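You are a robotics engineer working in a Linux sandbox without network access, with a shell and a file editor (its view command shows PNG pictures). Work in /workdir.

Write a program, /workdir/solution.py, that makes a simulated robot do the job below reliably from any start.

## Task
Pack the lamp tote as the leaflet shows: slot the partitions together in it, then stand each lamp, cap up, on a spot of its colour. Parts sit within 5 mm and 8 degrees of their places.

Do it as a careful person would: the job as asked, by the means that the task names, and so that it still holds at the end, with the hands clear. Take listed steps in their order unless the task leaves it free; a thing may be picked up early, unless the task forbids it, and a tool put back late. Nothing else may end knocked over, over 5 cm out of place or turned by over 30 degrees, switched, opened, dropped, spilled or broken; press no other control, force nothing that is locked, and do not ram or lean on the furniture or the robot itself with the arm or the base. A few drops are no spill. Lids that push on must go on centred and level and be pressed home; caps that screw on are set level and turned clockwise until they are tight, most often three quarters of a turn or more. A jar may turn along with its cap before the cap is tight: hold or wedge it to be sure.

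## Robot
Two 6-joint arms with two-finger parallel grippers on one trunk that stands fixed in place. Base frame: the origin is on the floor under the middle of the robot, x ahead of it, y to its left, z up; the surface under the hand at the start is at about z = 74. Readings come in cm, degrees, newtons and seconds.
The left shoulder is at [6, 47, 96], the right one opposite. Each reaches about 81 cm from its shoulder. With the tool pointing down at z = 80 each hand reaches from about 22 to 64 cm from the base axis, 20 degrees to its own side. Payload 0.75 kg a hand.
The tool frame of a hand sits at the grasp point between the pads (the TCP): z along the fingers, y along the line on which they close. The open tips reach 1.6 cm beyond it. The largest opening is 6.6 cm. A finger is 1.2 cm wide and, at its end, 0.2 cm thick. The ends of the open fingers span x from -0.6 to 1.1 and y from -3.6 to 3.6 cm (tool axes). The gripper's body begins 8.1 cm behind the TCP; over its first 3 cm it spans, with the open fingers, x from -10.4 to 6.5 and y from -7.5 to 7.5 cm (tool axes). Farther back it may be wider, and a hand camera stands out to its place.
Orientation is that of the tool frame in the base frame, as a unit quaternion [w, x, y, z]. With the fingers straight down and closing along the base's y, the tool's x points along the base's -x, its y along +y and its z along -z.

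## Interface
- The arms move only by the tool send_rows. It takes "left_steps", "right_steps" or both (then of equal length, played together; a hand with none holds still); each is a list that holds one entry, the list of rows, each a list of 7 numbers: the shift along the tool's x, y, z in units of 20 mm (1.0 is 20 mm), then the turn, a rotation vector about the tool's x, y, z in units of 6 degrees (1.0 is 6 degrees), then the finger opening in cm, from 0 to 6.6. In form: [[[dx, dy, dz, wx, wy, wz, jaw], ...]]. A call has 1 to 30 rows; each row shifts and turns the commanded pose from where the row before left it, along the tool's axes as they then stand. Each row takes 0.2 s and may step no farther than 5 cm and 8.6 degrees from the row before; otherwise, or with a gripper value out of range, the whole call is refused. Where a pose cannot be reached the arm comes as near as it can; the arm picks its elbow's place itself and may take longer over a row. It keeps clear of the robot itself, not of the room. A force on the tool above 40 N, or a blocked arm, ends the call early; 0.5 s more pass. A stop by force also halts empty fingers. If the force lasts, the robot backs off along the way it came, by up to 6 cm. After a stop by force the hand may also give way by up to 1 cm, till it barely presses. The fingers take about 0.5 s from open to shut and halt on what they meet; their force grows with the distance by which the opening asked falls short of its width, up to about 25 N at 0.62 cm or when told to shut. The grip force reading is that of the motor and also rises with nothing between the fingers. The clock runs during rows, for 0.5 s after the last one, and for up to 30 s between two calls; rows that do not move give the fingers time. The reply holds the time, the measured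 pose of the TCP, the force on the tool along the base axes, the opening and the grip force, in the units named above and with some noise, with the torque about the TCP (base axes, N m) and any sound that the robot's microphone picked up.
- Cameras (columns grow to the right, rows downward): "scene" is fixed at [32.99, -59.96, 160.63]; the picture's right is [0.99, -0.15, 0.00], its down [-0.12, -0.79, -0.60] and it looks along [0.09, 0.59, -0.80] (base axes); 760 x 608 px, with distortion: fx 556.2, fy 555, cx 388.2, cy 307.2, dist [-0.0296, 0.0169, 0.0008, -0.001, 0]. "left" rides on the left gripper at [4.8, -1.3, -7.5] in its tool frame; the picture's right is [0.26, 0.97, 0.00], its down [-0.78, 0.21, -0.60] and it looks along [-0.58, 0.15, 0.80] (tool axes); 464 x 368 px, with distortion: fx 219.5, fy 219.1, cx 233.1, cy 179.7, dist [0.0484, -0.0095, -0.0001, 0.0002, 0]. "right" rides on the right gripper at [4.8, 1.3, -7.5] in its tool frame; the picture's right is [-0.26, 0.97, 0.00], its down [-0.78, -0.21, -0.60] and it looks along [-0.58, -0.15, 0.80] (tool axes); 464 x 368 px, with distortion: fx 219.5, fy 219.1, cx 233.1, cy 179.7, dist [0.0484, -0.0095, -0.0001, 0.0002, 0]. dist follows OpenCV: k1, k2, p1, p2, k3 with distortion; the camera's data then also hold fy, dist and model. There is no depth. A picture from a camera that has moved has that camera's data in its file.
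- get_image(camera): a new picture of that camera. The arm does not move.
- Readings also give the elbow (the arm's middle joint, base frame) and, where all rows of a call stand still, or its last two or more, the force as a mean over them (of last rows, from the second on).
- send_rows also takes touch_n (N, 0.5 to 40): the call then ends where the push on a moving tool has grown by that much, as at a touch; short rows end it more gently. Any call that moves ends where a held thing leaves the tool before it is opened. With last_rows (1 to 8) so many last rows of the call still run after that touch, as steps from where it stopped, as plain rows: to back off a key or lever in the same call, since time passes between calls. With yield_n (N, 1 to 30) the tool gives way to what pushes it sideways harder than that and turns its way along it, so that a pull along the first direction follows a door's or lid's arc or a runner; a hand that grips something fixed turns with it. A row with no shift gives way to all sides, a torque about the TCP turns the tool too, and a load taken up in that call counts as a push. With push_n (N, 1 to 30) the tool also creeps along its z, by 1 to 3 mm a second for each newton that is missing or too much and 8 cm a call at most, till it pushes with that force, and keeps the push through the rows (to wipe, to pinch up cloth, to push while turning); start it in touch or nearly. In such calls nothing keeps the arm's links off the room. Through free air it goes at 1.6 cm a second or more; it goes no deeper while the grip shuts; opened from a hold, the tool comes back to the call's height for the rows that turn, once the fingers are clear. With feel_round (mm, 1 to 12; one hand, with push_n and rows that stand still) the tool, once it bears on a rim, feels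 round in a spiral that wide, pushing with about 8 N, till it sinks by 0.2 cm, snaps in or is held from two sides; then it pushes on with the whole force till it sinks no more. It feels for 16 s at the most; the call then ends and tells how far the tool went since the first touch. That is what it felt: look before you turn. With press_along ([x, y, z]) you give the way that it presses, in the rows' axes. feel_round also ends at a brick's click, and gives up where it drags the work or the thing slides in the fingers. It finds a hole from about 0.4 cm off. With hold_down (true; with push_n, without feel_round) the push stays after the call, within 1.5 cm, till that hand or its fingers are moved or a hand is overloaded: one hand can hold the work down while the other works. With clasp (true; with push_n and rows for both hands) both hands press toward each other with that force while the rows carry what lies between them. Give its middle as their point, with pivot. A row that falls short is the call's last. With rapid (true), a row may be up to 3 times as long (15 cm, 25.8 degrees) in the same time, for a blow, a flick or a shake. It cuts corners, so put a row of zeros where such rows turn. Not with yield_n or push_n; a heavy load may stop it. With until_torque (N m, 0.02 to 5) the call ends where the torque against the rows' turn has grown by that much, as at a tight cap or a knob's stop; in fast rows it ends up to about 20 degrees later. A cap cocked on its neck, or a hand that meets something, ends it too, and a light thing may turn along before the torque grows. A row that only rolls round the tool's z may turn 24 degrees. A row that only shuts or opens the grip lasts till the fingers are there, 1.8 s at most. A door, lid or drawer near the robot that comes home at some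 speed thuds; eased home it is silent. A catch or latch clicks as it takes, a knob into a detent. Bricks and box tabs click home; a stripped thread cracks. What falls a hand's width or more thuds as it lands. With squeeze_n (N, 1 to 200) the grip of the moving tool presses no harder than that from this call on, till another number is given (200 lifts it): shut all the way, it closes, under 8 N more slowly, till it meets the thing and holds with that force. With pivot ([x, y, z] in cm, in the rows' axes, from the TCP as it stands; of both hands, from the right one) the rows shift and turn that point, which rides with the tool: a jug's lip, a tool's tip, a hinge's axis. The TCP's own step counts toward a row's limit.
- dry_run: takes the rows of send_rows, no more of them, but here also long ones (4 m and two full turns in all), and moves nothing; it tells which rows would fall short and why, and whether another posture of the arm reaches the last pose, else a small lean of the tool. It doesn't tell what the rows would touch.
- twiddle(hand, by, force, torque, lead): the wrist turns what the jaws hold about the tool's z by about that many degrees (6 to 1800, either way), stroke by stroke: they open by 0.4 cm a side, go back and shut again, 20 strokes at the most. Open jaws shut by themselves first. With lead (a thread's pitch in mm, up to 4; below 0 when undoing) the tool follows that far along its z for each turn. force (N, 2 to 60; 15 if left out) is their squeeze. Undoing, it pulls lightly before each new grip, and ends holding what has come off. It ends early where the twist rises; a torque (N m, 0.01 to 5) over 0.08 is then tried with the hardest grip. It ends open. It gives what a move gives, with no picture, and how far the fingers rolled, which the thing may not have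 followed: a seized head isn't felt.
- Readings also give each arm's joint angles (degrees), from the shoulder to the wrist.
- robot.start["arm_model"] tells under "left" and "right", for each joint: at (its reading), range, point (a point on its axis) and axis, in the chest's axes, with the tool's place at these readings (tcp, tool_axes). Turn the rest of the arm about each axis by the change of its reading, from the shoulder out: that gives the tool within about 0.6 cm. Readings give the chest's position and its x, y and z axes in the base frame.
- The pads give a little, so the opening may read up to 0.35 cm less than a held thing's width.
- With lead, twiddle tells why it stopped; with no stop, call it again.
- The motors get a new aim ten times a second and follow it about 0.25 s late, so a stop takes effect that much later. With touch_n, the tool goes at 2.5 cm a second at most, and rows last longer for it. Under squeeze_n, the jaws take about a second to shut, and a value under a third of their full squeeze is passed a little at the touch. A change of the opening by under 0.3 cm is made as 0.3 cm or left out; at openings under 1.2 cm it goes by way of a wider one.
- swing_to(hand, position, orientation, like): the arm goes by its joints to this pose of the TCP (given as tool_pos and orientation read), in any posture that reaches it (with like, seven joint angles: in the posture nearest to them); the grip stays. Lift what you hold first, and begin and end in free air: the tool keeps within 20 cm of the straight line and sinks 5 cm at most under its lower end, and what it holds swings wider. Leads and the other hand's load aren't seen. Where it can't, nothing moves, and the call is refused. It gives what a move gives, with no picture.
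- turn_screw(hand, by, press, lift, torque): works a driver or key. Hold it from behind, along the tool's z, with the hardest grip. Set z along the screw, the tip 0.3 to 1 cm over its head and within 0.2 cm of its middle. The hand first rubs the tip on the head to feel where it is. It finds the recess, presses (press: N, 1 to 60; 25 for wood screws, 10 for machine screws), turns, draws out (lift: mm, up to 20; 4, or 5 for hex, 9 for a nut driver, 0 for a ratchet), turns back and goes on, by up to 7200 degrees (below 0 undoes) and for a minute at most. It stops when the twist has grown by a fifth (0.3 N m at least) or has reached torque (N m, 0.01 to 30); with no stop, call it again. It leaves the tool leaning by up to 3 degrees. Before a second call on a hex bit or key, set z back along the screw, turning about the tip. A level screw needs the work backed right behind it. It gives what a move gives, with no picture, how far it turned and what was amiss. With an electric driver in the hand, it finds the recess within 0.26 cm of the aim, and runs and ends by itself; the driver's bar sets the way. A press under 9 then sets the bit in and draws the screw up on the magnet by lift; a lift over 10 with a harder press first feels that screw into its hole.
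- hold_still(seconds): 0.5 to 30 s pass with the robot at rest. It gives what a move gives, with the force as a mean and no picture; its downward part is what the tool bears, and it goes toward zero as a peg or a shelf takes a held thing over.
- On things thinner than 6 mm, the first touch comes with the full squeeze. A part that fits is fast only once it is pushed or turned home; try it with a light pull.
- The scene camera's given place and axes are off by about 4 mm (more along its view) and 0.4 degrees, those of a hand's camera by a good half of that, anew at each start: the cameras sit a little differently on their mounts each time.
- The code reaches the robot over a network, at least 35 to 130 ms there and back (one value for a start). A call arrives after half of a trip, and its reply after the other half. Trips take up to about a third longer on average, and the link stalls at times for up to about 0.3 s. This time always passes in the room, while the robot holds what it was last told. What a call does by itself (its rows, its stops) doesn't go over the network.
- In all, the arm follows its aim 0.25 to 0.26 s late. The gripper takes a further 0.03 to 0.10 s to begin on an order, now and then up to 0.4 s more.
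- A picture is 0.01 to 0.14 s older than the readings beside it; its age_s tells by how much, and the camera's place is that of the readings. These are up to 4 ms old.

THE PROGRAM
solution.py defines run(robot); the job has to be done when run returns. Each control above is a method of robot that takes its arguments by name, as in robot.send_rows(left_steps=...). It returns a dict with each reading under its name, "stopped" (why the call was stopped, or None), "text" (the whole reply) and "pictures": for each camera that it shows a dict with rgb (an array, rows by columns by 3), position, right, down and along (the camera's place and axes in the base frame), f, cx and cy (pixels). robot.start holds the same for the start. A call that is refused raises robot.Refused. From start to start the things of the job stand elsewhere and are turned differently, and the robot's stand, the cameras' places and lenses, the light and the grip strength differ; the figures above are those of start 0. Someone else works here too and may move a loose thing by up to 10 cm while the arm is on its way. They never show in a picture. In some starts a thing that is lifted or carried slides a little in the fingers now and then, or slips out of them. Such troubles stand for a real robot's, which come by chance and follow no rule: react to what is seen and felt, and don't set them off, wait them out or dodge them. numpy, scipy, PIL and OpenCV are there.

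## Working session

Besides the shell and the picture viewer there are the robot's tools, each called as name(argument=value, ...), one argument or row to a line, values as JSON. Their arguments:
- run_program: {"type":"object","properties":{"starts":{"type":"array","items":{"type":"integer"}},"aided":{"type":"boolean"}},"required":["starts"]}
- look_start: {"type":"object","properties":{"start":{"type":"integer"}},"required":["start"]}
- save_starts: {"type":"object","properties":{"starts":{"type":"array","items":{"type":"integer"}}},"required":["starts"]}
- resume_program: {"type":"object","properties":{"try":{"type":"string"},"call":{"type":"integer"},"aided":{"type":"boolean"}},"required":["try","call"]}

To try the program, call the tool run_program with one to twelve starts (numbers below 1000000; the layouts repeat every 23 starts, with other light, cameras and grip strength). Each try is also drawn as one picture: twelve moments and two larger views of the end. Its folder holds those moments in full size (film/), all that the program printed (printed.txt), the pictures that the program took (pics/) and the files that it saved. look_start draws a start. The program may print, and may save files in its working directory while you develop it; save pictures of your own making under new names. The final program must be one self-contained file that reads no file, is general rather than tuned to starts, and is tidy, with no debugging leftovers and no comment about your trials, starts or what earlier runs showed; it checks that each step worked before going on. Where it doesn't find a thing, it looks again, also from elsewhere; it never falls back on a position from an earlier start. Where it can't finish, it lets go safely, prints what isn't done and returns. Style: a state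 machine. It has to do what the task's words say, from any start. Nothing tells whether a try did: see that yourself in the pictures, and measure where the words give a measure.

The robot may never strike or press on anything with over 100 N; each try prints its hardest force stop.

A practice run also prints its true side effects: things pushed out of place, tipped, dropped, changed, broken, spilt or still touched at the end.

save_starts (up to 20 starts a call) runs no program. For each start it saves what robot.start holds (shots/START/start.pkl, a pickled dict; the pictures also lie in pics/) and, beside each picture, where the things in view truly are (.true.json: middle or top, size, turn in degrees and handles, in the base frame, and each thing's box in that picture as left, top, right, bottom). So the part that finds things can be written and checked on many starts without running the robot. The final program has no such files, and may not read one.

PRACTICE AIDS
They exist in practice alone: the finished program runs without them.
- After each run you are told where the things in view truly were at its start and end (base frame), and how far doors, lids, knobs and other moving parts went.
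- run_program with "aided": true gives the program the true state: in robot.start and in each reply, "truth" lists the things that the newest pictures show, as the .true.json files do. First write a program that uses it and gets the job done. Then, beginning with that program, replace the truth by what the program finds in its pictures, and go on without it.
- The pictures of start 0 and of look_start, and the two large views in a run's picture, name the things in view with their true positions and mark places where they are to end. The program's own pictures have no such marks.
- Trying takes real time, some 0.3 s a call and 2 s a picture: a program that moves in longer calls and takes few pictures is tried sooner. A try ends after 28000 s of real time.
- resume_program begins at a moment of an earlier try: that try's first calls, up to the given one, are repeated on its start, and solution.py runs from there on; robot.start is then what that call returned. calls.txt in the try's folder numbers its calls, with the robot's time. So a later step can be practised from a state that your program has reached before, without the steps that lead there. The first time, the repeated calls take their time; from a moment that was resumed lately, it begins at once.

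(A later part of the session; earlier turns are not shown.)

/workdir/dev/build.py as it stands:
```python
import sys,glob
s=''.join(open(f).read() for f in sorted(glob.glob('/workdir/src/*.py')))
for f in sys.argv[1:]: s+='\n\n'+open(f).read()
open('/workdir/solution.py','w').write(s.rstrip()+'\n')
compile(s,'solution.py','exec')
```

```bash
cd /workdir && python dev/build.py dev/dbg.py && cat src/i_eyes.py src/j_plan.py
```

```text
# ---------------------------------------------------------------- looking

TABLE = grid(np.arange(18, 82, 0.8), np.arange(-62, 62, 0.8))


def on_table(turn, shift):
    """The doubt of a thing that rests on the table."""
    return spread(np.array([0.02, 0.02, turn]), np.array([shift, shift, 0.01]))


class Looker(Mover):
    """Finds the things in the cameras' pictures and keeps track of them."""

    def __init__(self, robot):
        super().__init__(robot)
        self.gains = {}
        self.tote_jumps = 0
        self.mat = np.zeros(len(TABLE), bool)

    def picture(self, camera):
        view = View(self.robot.get_image(camera=camera)['pictures'][camera], self.gains.get(camera))
        self.gains[camera], view.side = view.gain, camera
        return view

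    def snap(self, arm):
        """A view from the arm's camera, placed by the calibration, with the robot masked out."""
        view, other = self.picture(arm.side), self.other(arm)
        arm.q = view.q = self.rig.motors_of(arm.side, view.T, arm.q)
        view.T, view.doubt = self.rig.camera(arm.side, view.q), spread(0.15, 0.06)
        view.block_fingers(arm.T, arm.width, 5)
        view.block_fingers(other.T, other.width, 3)
        view.block_balls(self.balls(other, other.q, hand_balls(other.width))[FINGER_BALLS:])
        return view

    def overview(self):
        view = self.picture('scene')
        for arm in self.arms:
            view.block_balls(self.balls(arm, arm.q, hand_balls(arm.width)))
        return view

    def look(self, arm, wary=False):
        """Take a view, bring all that it shows up to date, and return it."""
        view = self.snap(arm)
        self.track_tote(view)
        self.review(view, wary)
        return view

    def contents(self, base):
        return [thing for thing in self.resting() if thing.base is base]

    def body(self, thing):
        """The thing together with what stands in it."""
        inside = [(t.shape, t.T) for t in self.contents(thing)]
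        return Group([(thing.shape, np.eye(4))] + inside) if inside else thing.shape

    def screens(self, without=()):
        """Boxes that hide what lies behind them."""
        return [STAND] + [b for thing in self.things if thing not in without
                          for b in thing.shape.boxes(self.where(thing))]

    def vacated(self, view, thing):
        """Whether the view shows bare mat where the thing should be."""
        P = apply(self.where(thing), np.vstack([M for kind, M in thing.shape.marks() if kind != 'mat']))
        mat, seen = view.lookup(view.kind('mat'), view.project(P))
        seen &= ~hidden(view.T[:3, 3], P, self.screens([thing] + self.contents(thing)))
        return seen.sum() >= 4 and mat[seen].mean() > 0.5

    def places(self, view, centre=None, radius=0.0, yaws=(0,), thin=1):
        """Places (x, y, yaw) on the table that lie in the view, within the radius of centre if given."""
        xy = TABLE[(np.rint((TABLE - TABLE[0]) / 0.8) % thin == 0).all(1)]
        if centre is not None:
            xy = xy[np.linalg.norm(xy - centre[:2], axis=1) < radius]
        else:
            xy = xy[view.sees(np.c_[xy, np.full(len(xy), TABLE_Z + 2)])]
        if view.side != 'scene':
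            xy = xy[np.linalg.norm(xy - view.T[:2, 3], axis=1) < 48]
        return np.c_[np.repeat(xy, len(yaws), 0), np.tile(yaws, len(xy))]

    def sightings(self, view, body, places, count, screens, cov=on_table(3, 1), rest=np.eye(4), marks=None):
        """Fits of the body, posed by rest, from those places at which its marks show best."""
        marks = [(kind, apply(rest, M)) for kind, M in marks or body.marks()]
        for T, score in propose([view], marks, places, count, 2.0) if len(places) else []:
            if score > 0.45:
                fit = Fit([view], body, T @ rest, cov, screens, True)
                if fit.share > 0.3:
                    yield Fit([view], body, fit.T, cov / 4, screens, True)

    def track_tote(self, view):
        """Fit the tote, seeking it if it is not in its place, and learn from it.

        Tell whether it was found; None if the view shows too little of its place to say.
        """
        def expected():
            return self.rig.tote_in(view)

        known = self.tote in self.things
        screens, cov = self.screens([self.tote]), self.rig.doubt(expected)
        fit = Fit([view], TOTE, self.rig.tote, cov + on_table(0.7, 0.2), screens)
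        if known and not self.tote.doubted:
            slight = fit.hits < 50 and (fit.seen < 25 or fit.share > 0.7)
            if slight or distance(view.T, fit.T) > 48:
                return None
        if not known or not fit.good(0.75, 50):
            yaws = flat_of(self.rig.tote)[2] + np.arange(-45, 46, 3) * DEG if known else np.arange(0, 360, 4) * DEG
            places = self.places(view, self.rig.tote[:3, 3], 13 if known else 26, yaws, 1 if known else 2)
            rough = on_table(2.5, 0.8) + cov * min(1.0, 0.8 / max(cov[5, 5], 1e-3))
            for T, _ in propose([view], self.body(self.tote).marks(), places, 3, 1.5):
                rival = Fit([view], TOTE, T, rough, screens)
                if rival.hits * rival.share > 1.1 * fit.hits * fit.share:
                    fit = rival
        if not fit.good(0.62, 50):
            return False
        off = twist_between(self.rig.tote, fit.T)
        if not known:
            self.rig.put_tote(fit.T)
            self.things.append(self.tote)
        elif off @ np.linalg.solve(cov + fit.doubt, off) > 5.5 ** 2:
            self.rig.put_tote(twisted(self.rig.tote, off * [0, 0, 1, 1, 1, 0]), 1.0, 3.0)
            self.tote_jumps += 1
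        self.rig.learn(expected, fit)
        self.tote.doubted = False
        view.T = self.rig.camera(view.side, view.q)
        return True

    def refit(self, view, thing):
        """Fit a thing on the table close to its known place; None if too little of it is in sight."""
        screens = self.screens([thing] + self.contents(thing))
        fit = Fit([view], self.body(thing), thing.T, thing.cov + on_table(0.6, 0.2), screens, True)
        if fit.seen < 30 or fit.hits < 25 and fit.share > 0.4:
            return None
        if fit.good():
            if np.trace(fit.doubt[3:, 3:]) < 3 * np.trace(thing.cov[3:, 3:]) + 0.01 or distance(fit.T, thing.T) > 0.4:
                thing.T, thing.cov = fit.T, fit.doubt
        return fit.good()

    def review(self, view, wary=False):
        """Check the things on the table against the view, and add those that it newly shows.

        A lamp is given up once its place is seen bare or, when wary, once it does not fit there.
        """
        mat, seen = view.lookup(view.kind('mat'), view.project(np.c_[TABLE, np.full(len(TABLE), TABLE_Z)]))
        self.mat |= seen & (mat > 0.7) & (TABLE[:, 0] < view.T[0, 3] + 8) | (TABLE[:, 0] > 32) & seen & (mat > 0.7)
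        view.confirms, view.denies = [], []
        for thing in self.contents(None):
            if thing is not self.tote:
                found = self.refit(view, thing)
                if thing.shape in HOLDERS and (found is False or thing.doubted):
                    found = self.seek_holder(view, thing)
                if found:
                    thing.doubted = False
                    view.confirms.append(thing)
                elif thing.shape in LAMPS and (wary and found is False or self.vacated(view, thing)):
                    self.things.remove(thing)
                    view.denies.append(thing)
                elif found is False:
                    view.denies.append(thing)
        shapes = [thing.shape for thing in self.things]
        if LEAFLET not in shapes:
            self.seek_leaflet(view)
        for holder in HOLDERS:
            if holder not in shapes:
                self.add_holder(view, holder)
        self.seek_lamps(view)

    def seek_leaflet(self, view):
        places = self.places(view, np.array([72, 0]), 32, np.arange(-32, 33, 4) * DEG, 2)
        places = places[places[:, 0] > 56]
        for fit in self.sightings(view, LEAFLET, places, 1, self.screens()):
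            if fit.good(0.7, 30) and np.linalg.eigvalsh(fit.info[3:5, 3:5])[0] > 3:
                self.things.append(Thing(LEAFLET, fit.T, cov=fit.doubt))

    def best_holder(self, view, body, places, screens):
        fits = [fit for fit in self.sightings(view, body, places, 5, screens) if fit.good(0.55, 60)]
        return max(fits, key=lambda fit: fit.merit, default=None)

    def add_holder(self, view, holder):
        body = Group([(holder, np.eye(4))] + [(holder.plate, seat) for seat in holder.seats])
        places = self.places(view, yaws=np.arange(0, 180, 5) * DEG)
        card, _ = view.lookup(view.kind('card'), view.project(np.c_[places[:, :2], np.full(len(places), TABLE_Z + 1)]))
        fit = self.best_holder(view, body, places[card > 0.3], self.screens())
        if fit is not None and fit.hits > 80:
            thing = Thing(holder, fit.T, cov=fit.doubt)
            self.things += [thing] + [Thing(holder.plate, seat, thing) for seat in holder.seats]
            view.confirms.append(thing)

    def seek_holder(self, view, thing):
        places = self.places(view, thing.T[:3, 3], 13, flat_of(thing.T)[2] + np.arange(-45, 46, 5) * DEG)
        fit = self.best_holder(view, self.body(thing), places, self.screens([thing] + self.contents(thing)))
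        if fit is not None:
            thing.T, thing.cov = fit.T, fit.doubt
        return fit is not None

    def seek_lamps(self, view):
        places = self.places(view)
        places = places[self.space(0).gaps(np.c_[places[:, :2], np.tile([TABLE_Z + 1, 1.2], (len(places), 1))]) > 0]
        for lamp in LAMPS:
            for fit in self.sightings(view, lamp, places, 3, self.screens()):
                free = self.space(0).gaps(np.array([np.r_[fit.T[:3, 3] + UP, 1.2]]))[0] > 0
                if free and fit.good(0.58, 30):
                    self.things.append(Thing(lamp, fit.T, cov=fit.doubt))
                    view.confirms.append(self.things[-1])

    def tumbled(self, view, lamp):
        """Fits of a lamp that is not yet known, in any posture, on the table or on the tote; the best first."""
        fits, screens, space = [], self.screens(), self.space(0)
        everywhere = self.places(view, yaws=np.arange(0, 360, 20) * DEG)
        for places, height in ((everywhere, 0), (everywhere[self.over_tote(everywhere)], 4.3)):
            glass = np.c_[places[:, :2], np.tile([TABLE_Z + height + 2.3, 1.0], (len(places), 1))]
            paint, _ = view.lookup(view.kind(COLOURS[lamp.colour]), view.project(glass[:, :3]))
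            places = places[paint > 0.4][space.gaps(glass[paint > 0.4]) > 0]
            for tilt in (20, 45, 70, lamp.LYING):
                fits += self.sightings(view, lamp, places, 3, screens, spread(9, 0.6),
                                       shifted(lamp.fallen(tilt), height * UP), lamp.side_marks())
        fits = [fit for fit in fits if fit.good(0.48, 26) and self.has_room(lamp, fit.T)]
        return sorted(fits, key=lambda fit: -fit.merit)

    def over_tote(self, P):
        return (abs(apply(inv(self.rig.tote), P)[..., :2]) < TOTE.HALF).all(-1)

    def has_room(self, lamp, T):
        """Whether a lamp in this pose would be clear of the known things and of the table."""
        return self.space().gaps(moved_balls(T, lamp.balls())).min() > -1.2

    def add_lamp(self, views, lamp, guesses):
        """Add a lamp in the posture on which several views agree, if there is one."""
        guesses = guesses + [fit.T for view in views for fit in self.tumbled(view, lamp)[:2]]
        fits = [Fit(views, lamp, T, spread(5, 0.5), self.screens(), True) for T in guesses]
        fit = max((fit for fit in fits if self.has_room(lamp, fit.T)), key=lambda fit: fit.merit, default=None)
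        if fit is not None and fit.good(0.45, 55):
            T, cov, in_tote = fit.T, fit.doubt, self.over_tote(apply(fit.T, 1.6 * UP))
            ground = TABLE_Z + TOTE.FLOOR * in_tote
            if abs(lamp.lowest(T) - ground) < 0.7:
                T = shifted(T, (ground - lamp.lowest(T)) * UP)
                T = Fit(views, lamp, T, spread(np.array([1, 1, 2]), np.array([0.2, 0.2, 0.03])), self.screens(), True).T
                if T[2, 2] > np.cos(9 * DEG):
                    T, cov = flat_pose(*apply(T, 5 * UP)[:2], 0, ground), on_table(1, 0.2)
            self.things.append(Thing(lamp, inv(self.rig.tote) @ T, self.tote) if in_tote else Thing(lamp, T, cov=cov))

    def reseat_plates(self, view):
        """Add the partitions that stand in a holder's seat which was thought empty."""
        for holder in (thing for thing in view.confirms if thing.shape in HOLDERS):
            for seat in holder.shape.seats:
                if all(abs(thing.T[1, 3] - seat[1, 3]) > 1 for thing in self.contents(holder)):
                    thing = Thing(holder.shape.plate, seat, holder)
                    if self.fit_seated(view, thing):
                        self.things.append(thing)

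    def fit_seated(self, view, thing):
        """Fit a partition in its holder, along which it can slide; None if too little of it is in sight."""
        T = self.where(thing)
        cov = seen_from(T, spread(np.array([0.5, 0.3, 0.3]), np.array([0.4, 0.05, 0.03])), T[:3, 3])
        fit = Fit([view], thing.shape, T, cov, self.screens([thing]))
        if fit.good(0.55, 20):
            thing.T = thing.T @ pose(None, (inv(T) @ fit.T)[:3, 3] * [1, 0, 0])
        return fit.good(0.55, 20) if fit.seen >= 25 else None

    def fit_load(self, arm, views, margin=1.06):
        """Find how the load sits in the fingers; a far slide has to fit better, by the margin, than a slight one."""
        arm.check_load()
        T, pads = self.where(arm.load), arm.T @ pose(None, PAD * UP)
        fits = []
        for slack in (1.0, 3.0):
            cov = spread(np.array([0.8, 2.5 * slack, 0.8]), np.array([0.2 * slack, 0.06, 0.25 * slack]))
            fits.append(Fit(views, arm.load.shape, T, seen_from(pads, cov, T[:3, 3]), self.screens([arm.load])))
        fit = fits[1] if fits[1].hits > margin * fits[0].hits + 2 else fits[0]
        if fit.good(0.5, 24):
            arm.hold = inv(arm.T) @ fit.T

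    def recheck(self, views):
        """Measure anew how the things in the tote stand."""
        for thing in self.contents(self.tote):
            T, screens = self.where(thing), self.screens([thing])
            fit = Fit(views, thing.shape, T, spread(np.array([0.3, 0.3, 1.5]), np.array([0.15, 0.15, 0.03])), screens)
            if fit.share < 0.5:
                loose = Fit(views, thing.shape, T, spread(5, 0.5), screens)
                fit = loose if loose.good(0.6, 2 * fit.hits + 10) else fit
            if fit.good(0.42, 25):
                thing.T = inv(self.rig.tote) @ fit.T


# ---------------------------------------------------------------- choosing grips

# A load enters the tote plumb from this far above its place; elsewhere less will do.
TOTE_DEPTH, TABLE_DEPTH = 5.7, 3.0
DETOUR_COST = 3.0


def around_z(T):
    return [pose(turn_z(a * DEG)) @ T for a in range(0, 360, 45)]


class Access:
    """How an arm gets at a thing in some place: its tool goes to place @ turn @ grip."""

    def __init__(self, arm, turn, grip, depth, cost):
        self.arm, self.turn, self.grip, self.depth, self.cost = arm, turn, grip, depth, cost


class Site:
    """A place of a thing as one arm sees it; works out and remembers the access for each grip.

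    slack (0 to 1) sets the margins: wide in a plan, narrower as it is carried out.
    """

    def __init__(self, planner, arm, thing, place, base, slack, turns=None):
        self.planner, self.arm, self.shape, self.place, self.slack = planner, arm, thing.shape, place, slack
        self.in_tote = base is planner.tote
        self.depth = TOTE_DEPTH if self.in_tote else TABLE_DEPTH
        self.turns = turns or thing.shape.TURNS
        self.space = planner.space(without=[thing])
        self.known = {}

    def access(self, grip):
        key = grip.tobytes()
            self.known[key] = self.work_out(grip)

    def options(self):
        """The cost and the access of each grip that the arm has on the thing here, cheapest first."""
        return sorted(((cost + access.cost, access) for grip, cost in self.shape.grips
                       for access in [self.access(grip)] if access), key=first)

    def work_out(self, grip):
        options, best = [], None
        for turn in self.turns:
            T = self.place @ turn @ grip
            q = self.planner.solve(self.arm, T, self.slack)
            if q is not None:
                askew = min((T[2, 1] / 0.13) ** 2, 4 * abs(T[2, 1]) / 0.26) + 5 * self.in_tote * ramp(-T[2, 2], 0.62, 0.5)
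                options.append((self.planner.strain(self.arm, T, q) + askew, turn))
        for strain, turn in sorted(options, key=first):
            if best is not None and strain >= best.cost:
                break
            cost = strain + self.crowding(self.place @ turn @ grip, grip)
            if cost < (np.inf if best is None else best.cost):
                best = Access(self.arm, turn, grip, self.depth, cost)
        return best

    def crowding(self, T, grip):
        """What the lack of room on the way down to the tool pose T costs; infinite without any."""
        hand, load = hand_balls(self.shape.jaw(self.place)), moved_balls(inv(grip), self.shape.balls())
        least = 0.25 * self.slack
        if self.space.gaps(moved_balls(T, hand)).min() < least:
            return np.inf
        path = self.planner.column(self.arm, T, np.vstack([hand, load]), self.depth, self.slack)
        if path is None:
            return np.inf
        balls = np.array([self.planner.balls(self.arm, q, hand) for q in path])
        gaps = self.space.gaps(balls.reshape(-1, 4)).reshape(len(path), -1).min(0)
        fingers, rest = gaps[:FINGER_BALLS].min(), gaps[FINGER_BALLS:].min()
        for q in path:
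            above = self.planner.rig.tool(self.arm.side, q)
            if np.linalg.norm(above[:2, 3] - T[:2, 3]) > 0.1 and self.space.gaps(moved_balls(above, load)).min() < 0:
                return np.inf
        if fingers < least or rest < 0.2 + 2 * least:
            return np.inf
        return 1.5 * ramp(fingers, 0.7, 0.2) + 3 * ramp(fingers, 0.4, 0.1) + 1.5 * ramp(rest, 2.0, 0.6)


class Planner(Looker):
    """Chooses who takes a thing how, so that it can be put in its place."""

    BACK_OFF = pose(None, -5.0 * UP)

    def __init__(self, robot):
        super().__init__(robot)
        self.clearings = []

    def strain(self, arm, T, q):
        return (0.6 * ramp(self.stretch(arm, T), 55, 60) ** 2 + 0.3 * (q[3] / (90 * DEG)) ** 2
                + 0.3 * (q[5] / (120 * DEG)) ** 2 + ramp(q[4], 35 * DEG, 14 * DEG) + 0.4 * ramp(q[1], 63 * DEG, 69 * DEG))

    def sites(self, thing, place, base, slack):
        return {arm: Site(self, arm, thing, place, base, slack) for arm in self.arms}

    def direct(self, sources, targets):
        """The cost and the access of the best grip with which one arm can both take and put."""
        best = np.inf, None
        for arm in self.arms:
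            for grip, cost in sources[arm].shape.grips:
                if cost >= best[0]:
                    break
                put = targets[arm].access(grip)
                take = put and sources[arm].access(grip)
                if take and cost + take.cost + put.cost < best[0]:
                    best = cost + take.cost + put.cost, take
        return best

    def indirect(self, thing, sources, targets, lay=True):
        """The like for a grip after which the thing is set down or changes hands on its way."""
        if thing.shape.round:
            options = sorted((option for arm in self.arms for option in sources[arm].options()), key=first)
            for lying, (cost, take) in itertools.product((False, True)[:1 + lay], options[:8]):
                onward = self.relay(take.arm, thing, take.grip, targets, lying)
                if onward:
                    return DETOUR_COST + cost + onward[0], take
            return np.inf, None
        plans = []
        for arm in self.arms:
            holds = [(cost, take.grip) for cost, take in sources[arm].options()]
            found = holds and self.meeting(arm, thing, holds, self.puts(targets[self.other(arm)]), 1.3)
            if found:
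                plans.append((DETOUR_COST + found[0], sources[arm].access(found[1])))
        return min(plans, key=first, default=(np.inf, None))

    def towing(self, thing):
        """Access to a partition that is too far off to be lifted, and the twist that draws its holder nearer."""
        holder, options = thing.base, []
        home, inside = holder.T, self.contents(holder)
        room = self.space(0, without=[holder] + inside)
        body = np.vstack([holder.shape.balls()] + [moved_balls(t.T, t.shape.balls()) for t in inside])
        for arm in self.arms:
            site = Site(self, arm, thing, self.where(thing), holder, 0.5, thing.shape.LEANS)
            takes = site.options()[:12]
            for far, turn in itertools.product((2, 3, 4), (0, -8, 8, -16, 16)) if takes else []:
                way = np.r_[turn * DEG * UP, far * unit((arm.chain.shoulder - home[:3, 3]) * [1, 1, 0])]
                if min(room.gaps(moved_balls(twisted(home, way * t), body)).min() for t in (0.5, 1)) > 0.7:
                    holder.T = twisted(home, way)
                    after = Site(self, arm, thing, self.where(thing), holder, 1.0)
                    holder.T = home
                    options += [(cost + end.cost + 0.1 * far + 0.02 * abs(turn), take, way)
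                                for cost, take in takes for end in [after.access(take.grip)] if end]
        return min(options, key=first, default=(0, None, None))[1:]

    def find_clearings(self, shun=()):
        """List places on the bare mat, far from those to shun, with the room around; those that suit both arms first."""
        known = self.mat & (self.space(0).gaps(np.c_[TABLE, np.tile([TABLE_Z + 1, 0], (len(TABLE), 1))]) > 0.5)
        shape = len(np.unique(TABLE[:, 0])), -1
        room = 0.8 * cv2.distanceTransform(np.pad(known.reshape(shape), 1).astype(np.uint8), cv2.DIST_L2, 5)[1:-1, 1:-1]
        room = room.ravel()
        far = np.max([np.linalg.norm(TABLE - arm.chain.shoulder[:2], axis=1) for arm in self.arms], axis=0)
        cost = np.where(room > 3.6, ramp(far, 54, 80) * 3 + 1.5 * ramp(room, 6.5, 3.6), np.inf)
        for xy in shun:
            cost[np.linalg.norm(TABLE - xy, axis=1) < 15] = np.inf
        self.clearings = []
        while np.isfinite(cost.min()) and len(self.clearings) < 40:
            k = cost.argmin()
            self.clearings.append((TABLE[k], room[k]))
            cost[np.linalg.norm(TABLE - TABLE[k], axis=1) < 3] = np.inf

    def rests(self, arm, thing, grip, postures):
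        """The clearings at which the arm can set a thing down in one of these postures: the sites and the access."""
        space = self.space(0, without=[thing])
        for (xy, _), posture in itertools.product(self.clearings, postures):
            place = flat_pose(*xy, 0) @ posture
            if space.gaps(moved_balls(place, thing.shape.balls())).min() > 0.9:
                sites = self.sites(thing, place, None, 1.0)
                put = sites[arm].access(grip)
                if put:
                    yield sites, put

    def relay(self, arm, thing, grip, targets, lying=False):
        """Cost, place and access for setting a lamp down where it can be taken on toward its spot."""
        postures = around_z(thing.shape.fallen(thing.shape.LYING)) if lying else [np.eye(4)]
        for sites, put in itertools.islice(self.rests(arm, thing, grip, postures), 30):
            cost = (self.indirect(thing, sites, targets, False) if lying else self.direct(sites, targets))[0]
            if np.isfinite(cost):
                return cost + put.cost, sites[arm].place, put
        return None

    def aside(self, arm, thing, grip):
        """The like for a thing that is just to be set down."""
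        for sites, put in self.rests(arm, thing, grip, around_z(np.eye(4))[:1 if thing.shape.round else 8]):
            return put.cost, sites[arm].place, put
        return None

    def obstacle(self, spots):
        """The nearest lamp that stands close by one of these spots and can be set aside, with the access to it."""
        self.find_clearings(spots)
        lamps = [(cdist([thing.T[:2, 3]], spots).min(), thing) for thing in self.contents(None) if thing.shape.round]
        for far, thing in sorted(lamps, key=first):
            for site in self.sites(thing, thing.T, None, 0.5).values() if 1 < far < 14 else []:
                for _, take in site.options()[:4]:
                    if self.aside(take.arm, thing, take.grip):
                        return thing, take
        return None, None

    def hands_apart(self, shape, one, other):
        """The least gap between two hands that come to these grips of a thing, or leave them."""
        hand = hand_balls(shape.JAW)
        a, b = (np.vstack([moved_balls(grip @ pose(None, -back * UP), hand) for back in (0, 2.5)])
                for grip in (one, other))
        return (cdist(a[:, :3], b[:, :3]) - a[:, 3:] - b[:, 3]).min()

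    def puts(self, target):
        """Costs and grips with which a partition can be put in a site, whichever way round."""
        return [(cost, turn @ put.grip) for cost, put in target.options() for turn in target.shape.TURNS]

    def meeting(self, giver, thing, holds, others, apart):
        """The best way to hand a partition over, given each hand's choice of (cost, grip).

        Returns the cost, the two grips and the pose in the air, or None.
        """
        if not others:
            return None
        costs, bodies = zip(*[(np.array([cost for cost, _ in grips]), [apply(grip, -12 * UP) for _, grip in grips])
                              for grips in (holds, others)])
        pairs = np.argwhere(cdist(*bodies) > 14.5)
        pairs = pairs[np.argsort(costs[0][pairs[:, 0]] + costs[1][pairs[:, 1]])]
        roomy = ((i, j) for i, j in pairs if self.hands_apart(thing.shape, holds[i][1], others[j][1]) > apart)
        for i, j in itertools.islice(roomy, 60):
            found = self.air_pose(thing, {giver: holds[i][1], self.other(giver): others[j][1]})
            if found:
                return costs[0][i] + costs[1][j] + found[0], holds[i][1], others[j][1], found[1]
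        return None

    def pass_on(self, giver, thing, targets):
        """The meeting that takes a held partition on: to the hand that puts it in, or there and back for a new grip."""
        taker, hold = self.other(giver), [(0, inv(giver.hold))]
        found = self.meeting(giver, thing, hold, self.puts(targets[taker]), 0.9)
        if found:
            return found
        free = [(cost, turn @ grip) for grip, cost in thing.shape.grips for turn in thing.shape.TURNS
                if self.hands_apart(thing.shape, hold[0][1], turn @ grip) > 1.3]
        back = free and self.meeting(taker, thing, free, self.puts(targets[giver]), 1.3)
        return self.meeting(giver, thing, hold, [(0, back[1])], 0.9) if back else None

    def air_pose(self, thing, grips):
        """Cost and pose of a thing that both arms hold with ease, if possible over bare mat."""
        places = [(xy, ramp(room, 8, 3.6)) for xy, room in self.clearings[:5]] + [((34, 0), 2.0)]
        options = []
        for (xy, risk), yaw, pitch in itertools.product(places, (60, 90, 120, 240, 270, 300), (-30, -15, 0, 15, 30)):
            T = pose(turn_z(yaw * DEG) @ turn_y(pitch * DEG), [*xy, 0])
            parts = np.vstack([thing.shape.balls()] + [moved_balls(grip, hand_balls(thing.shape.JAW))
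                                                       for grip in grips.values()])
            T[2, 3] = TRAVEL_Z + 1.6 - (apply(T, parts[:, :3])[:, 2] - parts[:, 3]).min()
            near, back = ({arm: self.solve(arm, T @ grip @ way) for arm, grip in grips.items()}
                          for way in (np.eye(4), self.BACK_OFF))
            if all(near[arm] is not None and back[arm] is not None for arm in grips):
                options.append((risk + sum(self.strain(arm, T @ grips[arm], near[arm]) for arm in grips), T, near, back))
        space, hand = self.space(TRAVEL_Z), hand_balls(thing.shape.JAW)
        for cost, T, *postures in sorted(options, key=first):
            a, b = (np.vstack([self.balls(arm, q[arm], hand) for q in postures]) for arm in grips)
            if space.gaps(np.vstack([a, b])).min() > 1.5 and Space(0, balls=a).gaps(b).min() > 0.8:
                return cost, T
        return None
```

run_program(
  starts=[0,6,11,13,14,15,16,17],
  aided=true,
)

```text
start 0: the program ran to its end; ended at 1151 s after 523 calls; force stops 0; side effects: none; picture: runs/019_start0/film.png
truly, at the start (base frame, cm): grey lamp tote middle [44.1, 0.8, 76.7], turned -87.0 degrees; long partition middle [59.1, -1.5, 77.3], turned -82.0 degrees; short partition middle [58.4, -21.7, 77.3], turned -1.0 degrees; short partition middle [58.3, -25.7, 77.3], turned -1.0 degrees; short partition middle [58.1, -29.7, 77.3], turned -1.0 degrees; short partition middle [58.0, -33.7, 77.3], turned -1.0 degrees; red reflector lamp middle [63.9, 23.2, 77.8], turned -118.0 degrees; red reflector lamp middle [39.2, -37.5, 77.8], turned 31.0 degrees; yellow reflector lamp middle [32.3, 32.7, 77.8], turned -89.0 degrees; yellow reflector lamp middle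 [57.2, 32.2, 77.8], turned 77.0 degrees; green reflector lamp middle [40.8, -22.6, 77.8], turned -12.0 degrees; green reflector lamp middle [48.8, 24.9, 77.8], turned -42.0 degrees; blue reflector lamp middle [30.7, 25.2, 77.8], turned 18.0 degrees; blue reflector lamp middle [28.8, -17.8, 77.8], turned 33.0 degrees; white reflector lamp middle [40.1, 44.1, 77.8], turned 73.0 degrees; white reflector lamp middle [30.5, 9.3, 77.8], turned -66.0 degrees
truly, at the end (base frame, cm): grey lamp tote middle [44.2, 0.7, 76.7], turned -87.0 degrees; long partition middle [44.3, 0.7, 76.9], turned -87.0 degrees; short partition middle [44.4, -2.2, 76.9], turned 3.0 degrees; short partition middle [44.7, -7.8, 76.9], turned 4.0 degrees; short partition middle [44.1, 3.5, 76.9], turned 3.0 degrees; short partition middle [43.8, 9.2, 76.9], turned -173.0 degrees; red reflector lamp middle [46.6, 12.2, 78.2], turned -145.0 degrees; red reflector lamp middle [40.7, 12.0, 78.2], turned 7.0 degrees; yellow reflector lamp middle [41.2, 6.2, 78.2], turned -99.0 degrees; yellow reflector lamp middle [46.8, 6.5, 78.2], turned 51.0 degrees; green reflector lamp middle [41.6, 0.7, 78.2], turned 6.0 degrees; green reflector lamp middle [47.1, 0.8, 78.2], turned -53.0 degrees; blue reflector lamp middle [41.9, -5.3, 78.2], turned -68.0 degrees; blue reflector lamp middle [47.4, -4.8, 78.2], turned -8.0 degrees; white reflector lamp middle [42.2, -10.9, 78.2], turned -58.0 degrees; white reflector lamp middle [47.9, -10.5, 78.2], turned 178.0 degrees
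The tote is packed.
calls 523 pics 189 clock 1151.0 cpu 54

start 6: the program ran to its end; ended at 1207 s after 549 calls; force stops 0; side effects: none; picture: runs/019_start6/film.png
truly, at the start (base frame, cm): grey lamp tote middle [49.0, 7.5, 76.7], turned -88.0 degrees; long partition middle [61.6, 10.7, 77.3], turned -89.0 degrees; short partition middle [54.4, -12.3, 77.3], turned 13.0 degrees; short partition middle [55.3, -16.2, 77.3], turned 13.0 degrees; short partition middle [56.2, -20.1, 77.3], turned 13.0 degrees; short partition middle [57.1, -24.0, 77.3], turned 13.0 degrees; red reflector lamp middle [35.4, 39.3, 77.8], turned 29.0 degrees; red reflector lamp middle [41.1, -17.7, 77.8], turned -144.0 degrees; yellow reflector lamp middle [72.4, 31.7, 77.8], turned 87.0 degrees; yellow reflector lamp middle [54.6, 26.8, 77.8], turned -81.0 degrees; green reflector lamp middle [39.2, -37.2, 77.8], turned 48.0 degrees; green reflector lamp middle [70.9, 25.0, 77.8], turned 0.0 degrees; blue reflector lamp middle [43.9, 28.9, 77.8], turned 142.0 degrees; blue reflector lamp middle [37.4, -6.1, 77.8], turned 12.0 degrees; white reflector lamp middle [50.9, 39.7, 77.8], turned -120.0 degrees; white reflector lamp middle [37.8, 18.2, 77.8], turned 76.0 degrees
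truly, at the end (base frame, cm): grey lamp tote middle [49.1, 7.4, 76.7], turned -88.0 degrees; long partition middle [49.2, 7.3, 76.9], turned -89.0 degrees; short partition middle [49.2, 4.5, 76.9], turned -178.0 degrees; short partition middle [49.3, -1.2, 76.9], turned 1.0 degrees; short partition middle [49.1, 10.2, 76.9], turned -178.0 degrees; short partition middle [48.9, 15.9, 76.9], turned -178.0 degrees; red reflector lamp middle [46.0, 18.6, 78.2], turned 1.0 degrees; red reflector lamp middle [51.7, 18.8, 78.2], turned -52.0 degrees; yellow reflector lamp middle [52.0, 13.3, 78.2], turned 149.0 degrees; yellow reflector lamp middle [46.3, 12.9, 78.2], turned -89.0 degrees; green reflector lamp middle [46.3, 7.3, 78.2], turned 140.0 degrees; green reflector lamp middle [52.1, 7.3, 78.2], turned -12.0 degrees; blue reflector lamp middle [46.6, 1.5, 78.2], turned 99.0 degrees; blue reflector lamp middle [52.2, 1.8, 78.2], turned 29.0 degrees; white reflector lamp middle [46.6, -4.2, 78.2], turned -103.0 degrees; white reflector lamp middle [52.4, -4.0, 78.2], turned 140.0 degrees
The tote is packed.
calls 549 pics 199 clock 1206.5 cpu 56

start 11: the program ran to its end; ended at 1065 s after 503 calls; force stops 0; side effects: none; picture: runs/019_start11/film.png
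truly, at the start (base frame, cm): grey lamp tote middle [50.7, -16.6, 76.7], turned -88.0 degrees; long partition middle [65.1, -16.9, 77.3], turned -114.0 degrees; short partition middle [52.4, -36.3, 77.3], turned 2.0 degrees; short partition middle [52.5, -40.3, 77.3], turned 2.0 degrees; short partition middle [52.7, -44.3, 77.3], turned 2.0 degrees; short partition middle [52.9, -48.3, 77.3], turned 2.0 degrees; red reflector lamp middle [37.8, 1.1, 77.8], turned -76.0 degrees; red reflector lamp middle [33.1, -28.7, 77.8], turned 146.0 degrees; yellow reflector lamp middle [47.4, 14.6, 77.8], turned 38.0 degrees; yellow reflector lamp middle [38.2, 27.9, 77.8], turned 171.0 degrees; green reflector lamp middle [68.0, -38.4, 77.8], turned -131.0 degrees; green reflector lamp middle [65.6, 16.4, 77.8], turned 146.0 degrees; blue reflector lamp middle [34.2, -11.6, 77.8], turned 123.0 degrees; blue reflector lamp middle [37.7, -40.8, 77.8], turned 82.0 degrees; white reflector lamp middle [64.7, 26.3, 77.8], turned -49.0 degrees; white reflector lamp middle [35.0, 13.3, 77.8], turned -87.0 degrees
truly, at the end (base frame, cm): grey lamp tote middle [50.9, -16.4, 76.7], turned -88.0 degrees; long partition middle [50.9, -16.3, 76.9], turned -88.0 degrees; short partition middle [51.0, -19.2, 76.9], turned 2.0 degrees; short partition middle [51.3, -24.9, 76.9], turned 2.0 degrees; short partition middle [50.6, -7.9, 76.9], turned 2.0 degrees; short partition middle [50.8, -13.5, 76.9], turned 2.0 degrees; red reflector lamp middle [53.2, -4.9, 78.2], turned -88.0 degrees; red reflector lamp middle [47.7, -5.1, 78.2], turned 104.0 degrees; yellow reflector lamp middle [47.8, -10.9, 78.2], turned 70.0 degrees; yellow reflector lamp middle [53.6, -10.6, 78.2], turned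 127.0 degrees; green reflector lamp middle [48.1, -16.4, 78.2], turned -83.0 degrees; green reflector lamp middle [54.0, -16.2, 78.2], turned 59.0 degrees; blue reflector lamp middle [54.2, -22.0, 78.2], turned 125.0 degrees; blue reflector lamp middle [48.2, -22.3, 78.2], turned 115.0 degrees; white reflector lamp middle [54.4, -27.7, 78.2], turned 149.0 degrees; white reflector lamp middle [48.6, -27.7, 78.2], turned -10.0 degrees
The tote is packed.
calls 503 pics 189 clock 1065.2 cpu 45

start 13: the program ran to its end; ended at 1100 s after 502 calls; force stops 0; side effects: none; picture: runs/019_start13/film.png
truly, at the start (base frame, cm): grey lamp tote middle [37.4, -7.8, 76.7], turned -86.0 degrees; long partition middle [53.8, -8.6, 77.3], turned -82.0 degrees; short partition middle [42.7, -28.4, 77.3], turned -20.0 degrees; short partition middle [41.4, -32.2, 77.3], turned -20.0 degrees; short partition middle [40.0, -36.0, 77.3], turned -20.0 degrees; short partition middle [38.6, -39.7, 77.3], turned -20.0 degrees; red reflector lamp middle [42.2, 17.3, 77.8], turned -128.0 degrees; red reflector lamp middle [24.4, -17.1, 77.8], turned -111.0 degrees; yellow reflector lamp middle [34.4, 30.1, 77.8], turned -114.0 degrees; yellow reflector lamp middle [22.4, -0.6, 77.8], turned -88.0 degrees; green reflector lamp middle [40.6, -49.0, 77.8], turned -112.0 degrees; green reflector lamp middle [53.7, 12.0, 77.8], turned -65.0 degrees; blue reflector lamp middle [25.2, 7.3, 77.8], turned -151.0 degrees; blue reflector lamp middle [28.4, -33.6, 77.8], turned -90.0 degrees; white reflector lamp middle [62.0, 23.6, 77.8], turned -32.0 degrees; white reflector lamp middle [25.4, 17.3, 77.8], turned -66.0 degrees
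truly, at the end (base frame, cm): grey lamp tote middle [37.5, -7.7, 76.7], turned -86.0 degrees; long partition middle [37.5, -7.7, 76.9], turned -86.0 degrees; short partition middle [37.7, -10.5, 76.9], turned 5.0 degrees; short partition middle [38.1, -16.2, 76.9], turned 4.0 degrees; short partition middle [36.9, 0.8, 76.9], turned 4.0 degrees; short partition middle [37.4, -4.8, 76.9], turned 4.0 degrees; red reflector lamp middle [39.4, 3.8, 78.2], turned 148.0 degrees; red reflector lamp middle [33.9, 3.6, 78.2], turned -122.0 degrees; yellow reflector lamp middle [34.4, -2.1, 78.2], turned -118.0 degrees; yellow reflector lamp middle [39.9, -1.8, 78.2], turned -54.0 degrees; green reflector lamp middle [40.2, -7.5, 78.2], turned 27.0 degrees; green reflector lamp middle [34.8, -8.1, 78.2], turned -58.0 degrees; blue reflector lamp middle [35.1, -13.5, 78.2], turned -177.0 degrees; blue reflector lamp middle [40.9, -13.0, 78.2], turned -72.0 degrees; white reflector lamp middle [35.6, -19.1, 78.2], turned -88.0 degrees; white reflector lamp middle [41.1, -18.8, 78.2], turned -18.0 degrees
Trouble in fetch: the left arm was stopped: stopped in row 7 (left hand): the held thing left the tool; the commanded pose is now the measured one
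The tote is packed.
calls 502 pics 185 clock 1099.5 cpu 47

start 14: the program ran to its end; ended at 1120 s after 509 calls; force stops 0; side effects: none; picture: runs/019_start14/film.png
truly, at the start (base frame, cm): grey lamp tote middle [38.8, 6.0, 76.7], turned -81.0 degrees; long partition middle [52.0, 2.5, 77.3], turned -96.0 degrees; short partition middle [49.2, -24.1, 77.3], turned -20.0 degrees; short partition middle [47.9, -27.9, 77.3], turned -20.0 degrees; short partition middle [46.6, -31.6, 77.3], turned -20.0 degrees; short partition middle [45.2, -35.4, 77.3], turned -20.0 degrees; red reflector lamp middle [30.3, 42.8, 77.8], turned -6.0 degrees; red reflector lamp middle [33.6, -26.5, 77.8], turned 12.0 degrees; yellow reflector lamp middle [42.0, 28.1, 77.8], turned -39.0 degrees; yellow reflector lamp middle [43.0, 38.9, 77.8], turned -108.0 degrees; green reflector lamp middle [34.9, -15.7, 77.8], turned -168.0 degrees; green reflector lamp middle [61.2, 23.0, 77.8], turned 142.0 degrees; blue reflector lamp middle [51.9, 25.9, 77.8], turned 179.0 degrees; blue reflector lamp middle [26.3, -26.4, 77.8], turned -100.0 degrees; white reflector lamp middle [27.1, 31.2, 77.8], turned 72.0 degrees; white reflector lamp middle [24.5, 15.5, 77.8], turned 60.0 degrees
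truly, at the end (base frame, cm): grey lamp tote middle [38.8, 5.9, 76.7], turned -81.0 degrees; long partition middle [38.8, 5.8, 76.9], turned -81.0 degrees; short partition middle [38.4, 8.7, 76.9], turned 9.0 degrees; short partition middle [37.5, 14.3, 76.9], turned 9.0 degrees; short partition middle [39.3, 3.0, 76.9], turned 9.0 degrees; short partition middle [40.2, -2.6, 76.9], turned 9.0 degrees; red reflector lamp middle [40.0, 17.6, 78.2], turned -26.0 degrees; red reflector lamp middle [34.2, 16.8, 78.2], turned -68.0 degrees; yellow reflector lamp middle [35.2, 11.0, 78.2], turned -45.0 degrees; yellow reflector lamp middle [40.8, 12.0, 78.2], turned -129.0 degrees; green reflector lamp middle [36.1, 5.6, 78.2], turned -159.0 degrees; green reflector lamp middle [41.7, 6.5, 78.2], turned -133.0 degrees; blue reflector lamp middle [42.6, 0.7, 78.2], turned 175.0 degrees; blue reflector lamp middle [37.0, -0.1, 78.2], turned -89.0 degrees; white reflector lamp middle [38.0, -5.8, 78.2], turned -9.0 degrees; white reflector lamp middle [43.6, -4.7, 78.2], turned 25.0 degrees
The tote is packed.
calls 509 pics 186 clock 1119.8 cpu 49

start 15: the program ran to its end; ended at 1081 s after 506 calls; force stops 0; side effects: none; picture: runs/019_start15/film.png
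truly, at the start (base frame, cm): grey lamp tote middle [43.3, -0.9, 76.7], turned -86.0 degrees; long partition middle [56.5, 2.0, 77.3], turned -90.0 degrees; short partition middle [49.5, -25.0, 77.3], turned -13.0 degrees; short partition middle [48.6, -28.9, 77.3], turned -13.0 degrees; short partition middle [47.7, -32.8, 77.3], turned -13.0 degrees; short partition middle [46.8, -36.7, 77.3], turned -13.0 degrees; red reflector lamp middle [47.6, 21.5, 77.8], turned 166.0 degrees; red reflector lamp middle [29.9, -9.6, 77.8], turned 12.0 degrees; yellow reflector lamp middle [29.1, 12.2, 77.8], turned -130.0 degrees; yellow reflector lamp middle [38.9, 34.8, 77.8], turned -28.0 degrees; green reflector lamp middle [56.3, -16.6, 77.8], turned 94.0 degrees; green reflector lamp middle [55.7, 27.6, 77.8], turned -63.0 degrees; blue reflector lamp middle [56.5, 42.2, 77.8], turned 144.0 degrees; blue reflector lamp middle [29.1, -21.1, 77.8], turned 62.0 degrees; white reflector lamp middle [35.5, 24.4, 77.8], turned 83.0 degrees; white reflector lamp middle [42.7, 44.6, 77.8], turned 60.0 degrees
truly, at the end (base frame, cm): grey lamp tote middle [43.4, -1.0, 76.7], turned -86.0 degrees; long partition middle [43.5, -0.9, 76.9], turned -86.0 degrees; short partition middle [42.8, 7.6, 76.9], turned 4.0 degrees; short partition middle [44.1, -9.4, 76.9], turned 4.0 degrees; short partition middle [43.2, 1.9, 76.9], turned 4.0 degrees; short partition middle [43.7, -3.8, 76.9], turned 4.0 degrees; red reflector lamp middle [45.6, 10.5, 78.2], turned 167.0 degrees; red reflector lamp middle [39.8, 10.1, 78.2], turned 44.0 degrees; yellow reflector lamp middle [45.9, 4.9, 78.2], turned -111.0 degrees; yellow reflector lamp middle [40.3, 4.6, 78.2], turned 36.0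 degrees; green reflector lamp middle [40.6, -1.0, 78.2], turned 114.0 degrees; green reflector lamp middle [46.3, -0.8, 78.2], turned -73.0 degrees; blue reflector lamp middle [41.0, -6.8, 78.2], turned 132.0 degrees; blue reflector lamp middle [46.8, -6.3, 78.2], turned 111.0 degrees; white reflector lamp middle [41.5, -12.6, 78.2], turned 145.0 degrees; white reflector lamp middle [47.1, -12.1, 78.2], turned 19.0 degrees
Trouble in fetch: the left arm was stopped: stopped in row 7 (left hand): the held thing left the tool; the commanded pose is now the measured one
The tote is packed.
calls 506 pics 185 clock 1080.9 cpu 50

start 16: the program ran to its end; ended at 1220 s after 547 calls; force stops 0; side effects: none; picture: runs/019_start16/film.png
truly, at the start (base frame, cm): grey lamp tote middle [36.5, -7.4, 76.7], turned -85.0 degrees; long partition middle [54.3, -5.9, 77.3], turned -87.0 degrees; short partition middle [46.7, -32.8, 77.3], turned -10.0 degrees; short partition middle [46.0, -36.8, 77.3], turned -10.0 degrees; short partition middle [45.3, -40.7, 77.3], turned -10.0 degrees; short partition middle [44.6, -44.6, 77.3], turned -10.0 degrees; red reflector lamp middle [54.8, 14.3, 77.8], turned -88.0 degrees; red reflector lamp middle [21.8, -40.0, 77.8], turned 162.0 degrees; yellow reflector lamp middle [23.2, 34.9, 77.8], turned 54.0 degrees; yellow reflector lamp middle [32.9, 14.3, 77.8], turned -132.0 degrees; green reflector lamp middle [24.1, -25.3, 77.8], turned 1.0 degrees; green reflector lamp middle [41.8, 17.8, 77.8], turned 101.0 degrees; blue reflector lamp middle [23.1, -2.2, 77.8], turned 10.0 degrees; blue reflector lamp middle [52.9, -25.8, 77.8], turned -3.0 degrees; white reflector lamp middle [40.9, 31.3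, 77.8], turned -15.0 degrees; white reflector lamp middle [28.0, 25.4, 77.8], turned -3.0 degrees
truly, at the end (base frame, cm): grey lamp tote middle [36.6, -7.4, 76.7], turned -85.0 degrees; long partition middle [36.6, -7.4, 76.9], turned -85.0 degrees; short partition middle [36.8, -10.3, 76.9], turned 7.0 degrees; short partition middle [37.3, -15.8, 76.9], turned 5.0 degrees; short partition middle [36.3, -4.6, 76.9], turned 6.0 degrees; short partition middle [35.9, 1.1, 76.9], turned 4.0 degrees; red reflector lamp middle [38.3, 4.2, 78.2], turned -98.0 degrees; red reflector lamp middle [32.6, 3.8, 78.2], turned -163.0 degrees; yellow reflector lamp middle [33.3, -2.2, 78.2], turned 45.0 degrees; yellow reflector lamp middle [39.0, -1.6, 78.2], turned -126.0 degrees; green reflector lamp middle [39.4, -7.2, 78.2], turned 6.0 degrees; green reflector lamp middle [33.8, -7.9, 78.2], turned 91.0 degrees; blue reflector lamp middle [39.7, -12.7, 78.2], turned 90.0 degrees; blue reflector lamp middle [34.3, -13.3, 78.2], turned 18.0 degrees; white reflector lamp middle [40.4, -18.3, 78.2], turned 125.0 degrees; white reflector lamp middle [34.9, -19.0, 78.2], turned 33.0 degrees
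Trouble in search: the left arm was stopped: out of reach
The tote is packed.
calls 547 pics 202 clock 1220.3 cpu 54

start 17: the program ran to its end; ended at 1048 s after 463 calls; force stops 0; side effects: none; picture: runs/019_start17/film.png
truly, at the start (base frame, cm): grey lamp tote middle [34.5, 1.8, 76.7], turned -89.0 degrees; long partition middle [50.3, -5.9, 77.3], turned -90.0 degrees; short partition middle [39.7, -23.0, 77.3], turned 4.0 degrees; short partition middle [39.9, -27.0, 77.3], turned 4.0 degrees; short partition middle [40.2, -31.0, 77.3], turned 4.0 degrees; short partition middle [40.4, -35.0, 77.3], turned 4.0 degrees; red reflector lamp middle [66.0, 28.0, 77.8], turned 138.0 degrees; red reflector lamp middle [25.9, -18.8, 77.8], turned 14.0 degrees; yellow reflector lamp middle [26.9, 22.4, 77.8], turned 23.0 degrees; yellow reflector lamp middle [28.3, 33.9, 77.8], turned -40.0 degrees; green reflector lamp middle [29.3, -30.5, 77.8], turned -94.0 degrees; green reflector lamp middle [51.4, 36.3, 77.8], turned 11.0 degrees; blue reflector lamp middle [42.4, 39.8, 77.8], turned 114.0 degrees; blue reflector lamp middle [23.4, 4.8, 77.8], turned 30.0 degrees; white reflector lamp middle [38.5, 30.9, 77.8], turned -17.0 degrees; white reflector lamp middle [51.2, 22.4, 77.8], turned 77.0 degrees
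truly, at the end (base frame, cm): grey lamp tote middle [34.5, 1.8, 76.7], turned -90.0 degrees; long partition middle [34.6, 1.8, 76.9], turned -90.0 degrees; short partition middle [34.6, -1.0, 76.9], turned 0.0 degrees; short partition middle [34.6, -6.8, 76.9], turned -1.0 degrees; short partition middle [34.5, 10.4, 76.9], turned -180.0 degrees; short partition middle [34.6, 4.6, 76.9], turned 0.0 degrees; red reflector lamp middle [37.3, 13.0, 78.2], turned 18.0 degrees; red reflector lamp middle [31.7, 13.3, 78.2], turned 60.0 degrees; yellow reflector lamp middle [37.5, 7.3, 78.2], turned 24.0 degrees; yellow reflector lamp middle [31.8, 7.5, 78.2], turned -55.0 degrees; green reflector lamp middle [31.7, 1.8, 78.2], turned -83.0 degrees; green reflector lamp middle [37.5, 1.8, 78.2], turned -19.0 degrees; blue reflector lamp middle [31.7, -3.9, 78.2], turned 39.0 degrees; blue reflector lamp middle [37.5, -3.9, 78.2], turned 91.0 degrees; white reflector lamp middle [37.5, -9.7, 78.2], turned -91.0 degrees; white reflector lamp middle [32.0, -9.8, 78.2], turned 33.0 degrees
The tote is packed.
calls 463 pics 176 clock 1047.9 cpu 46
```

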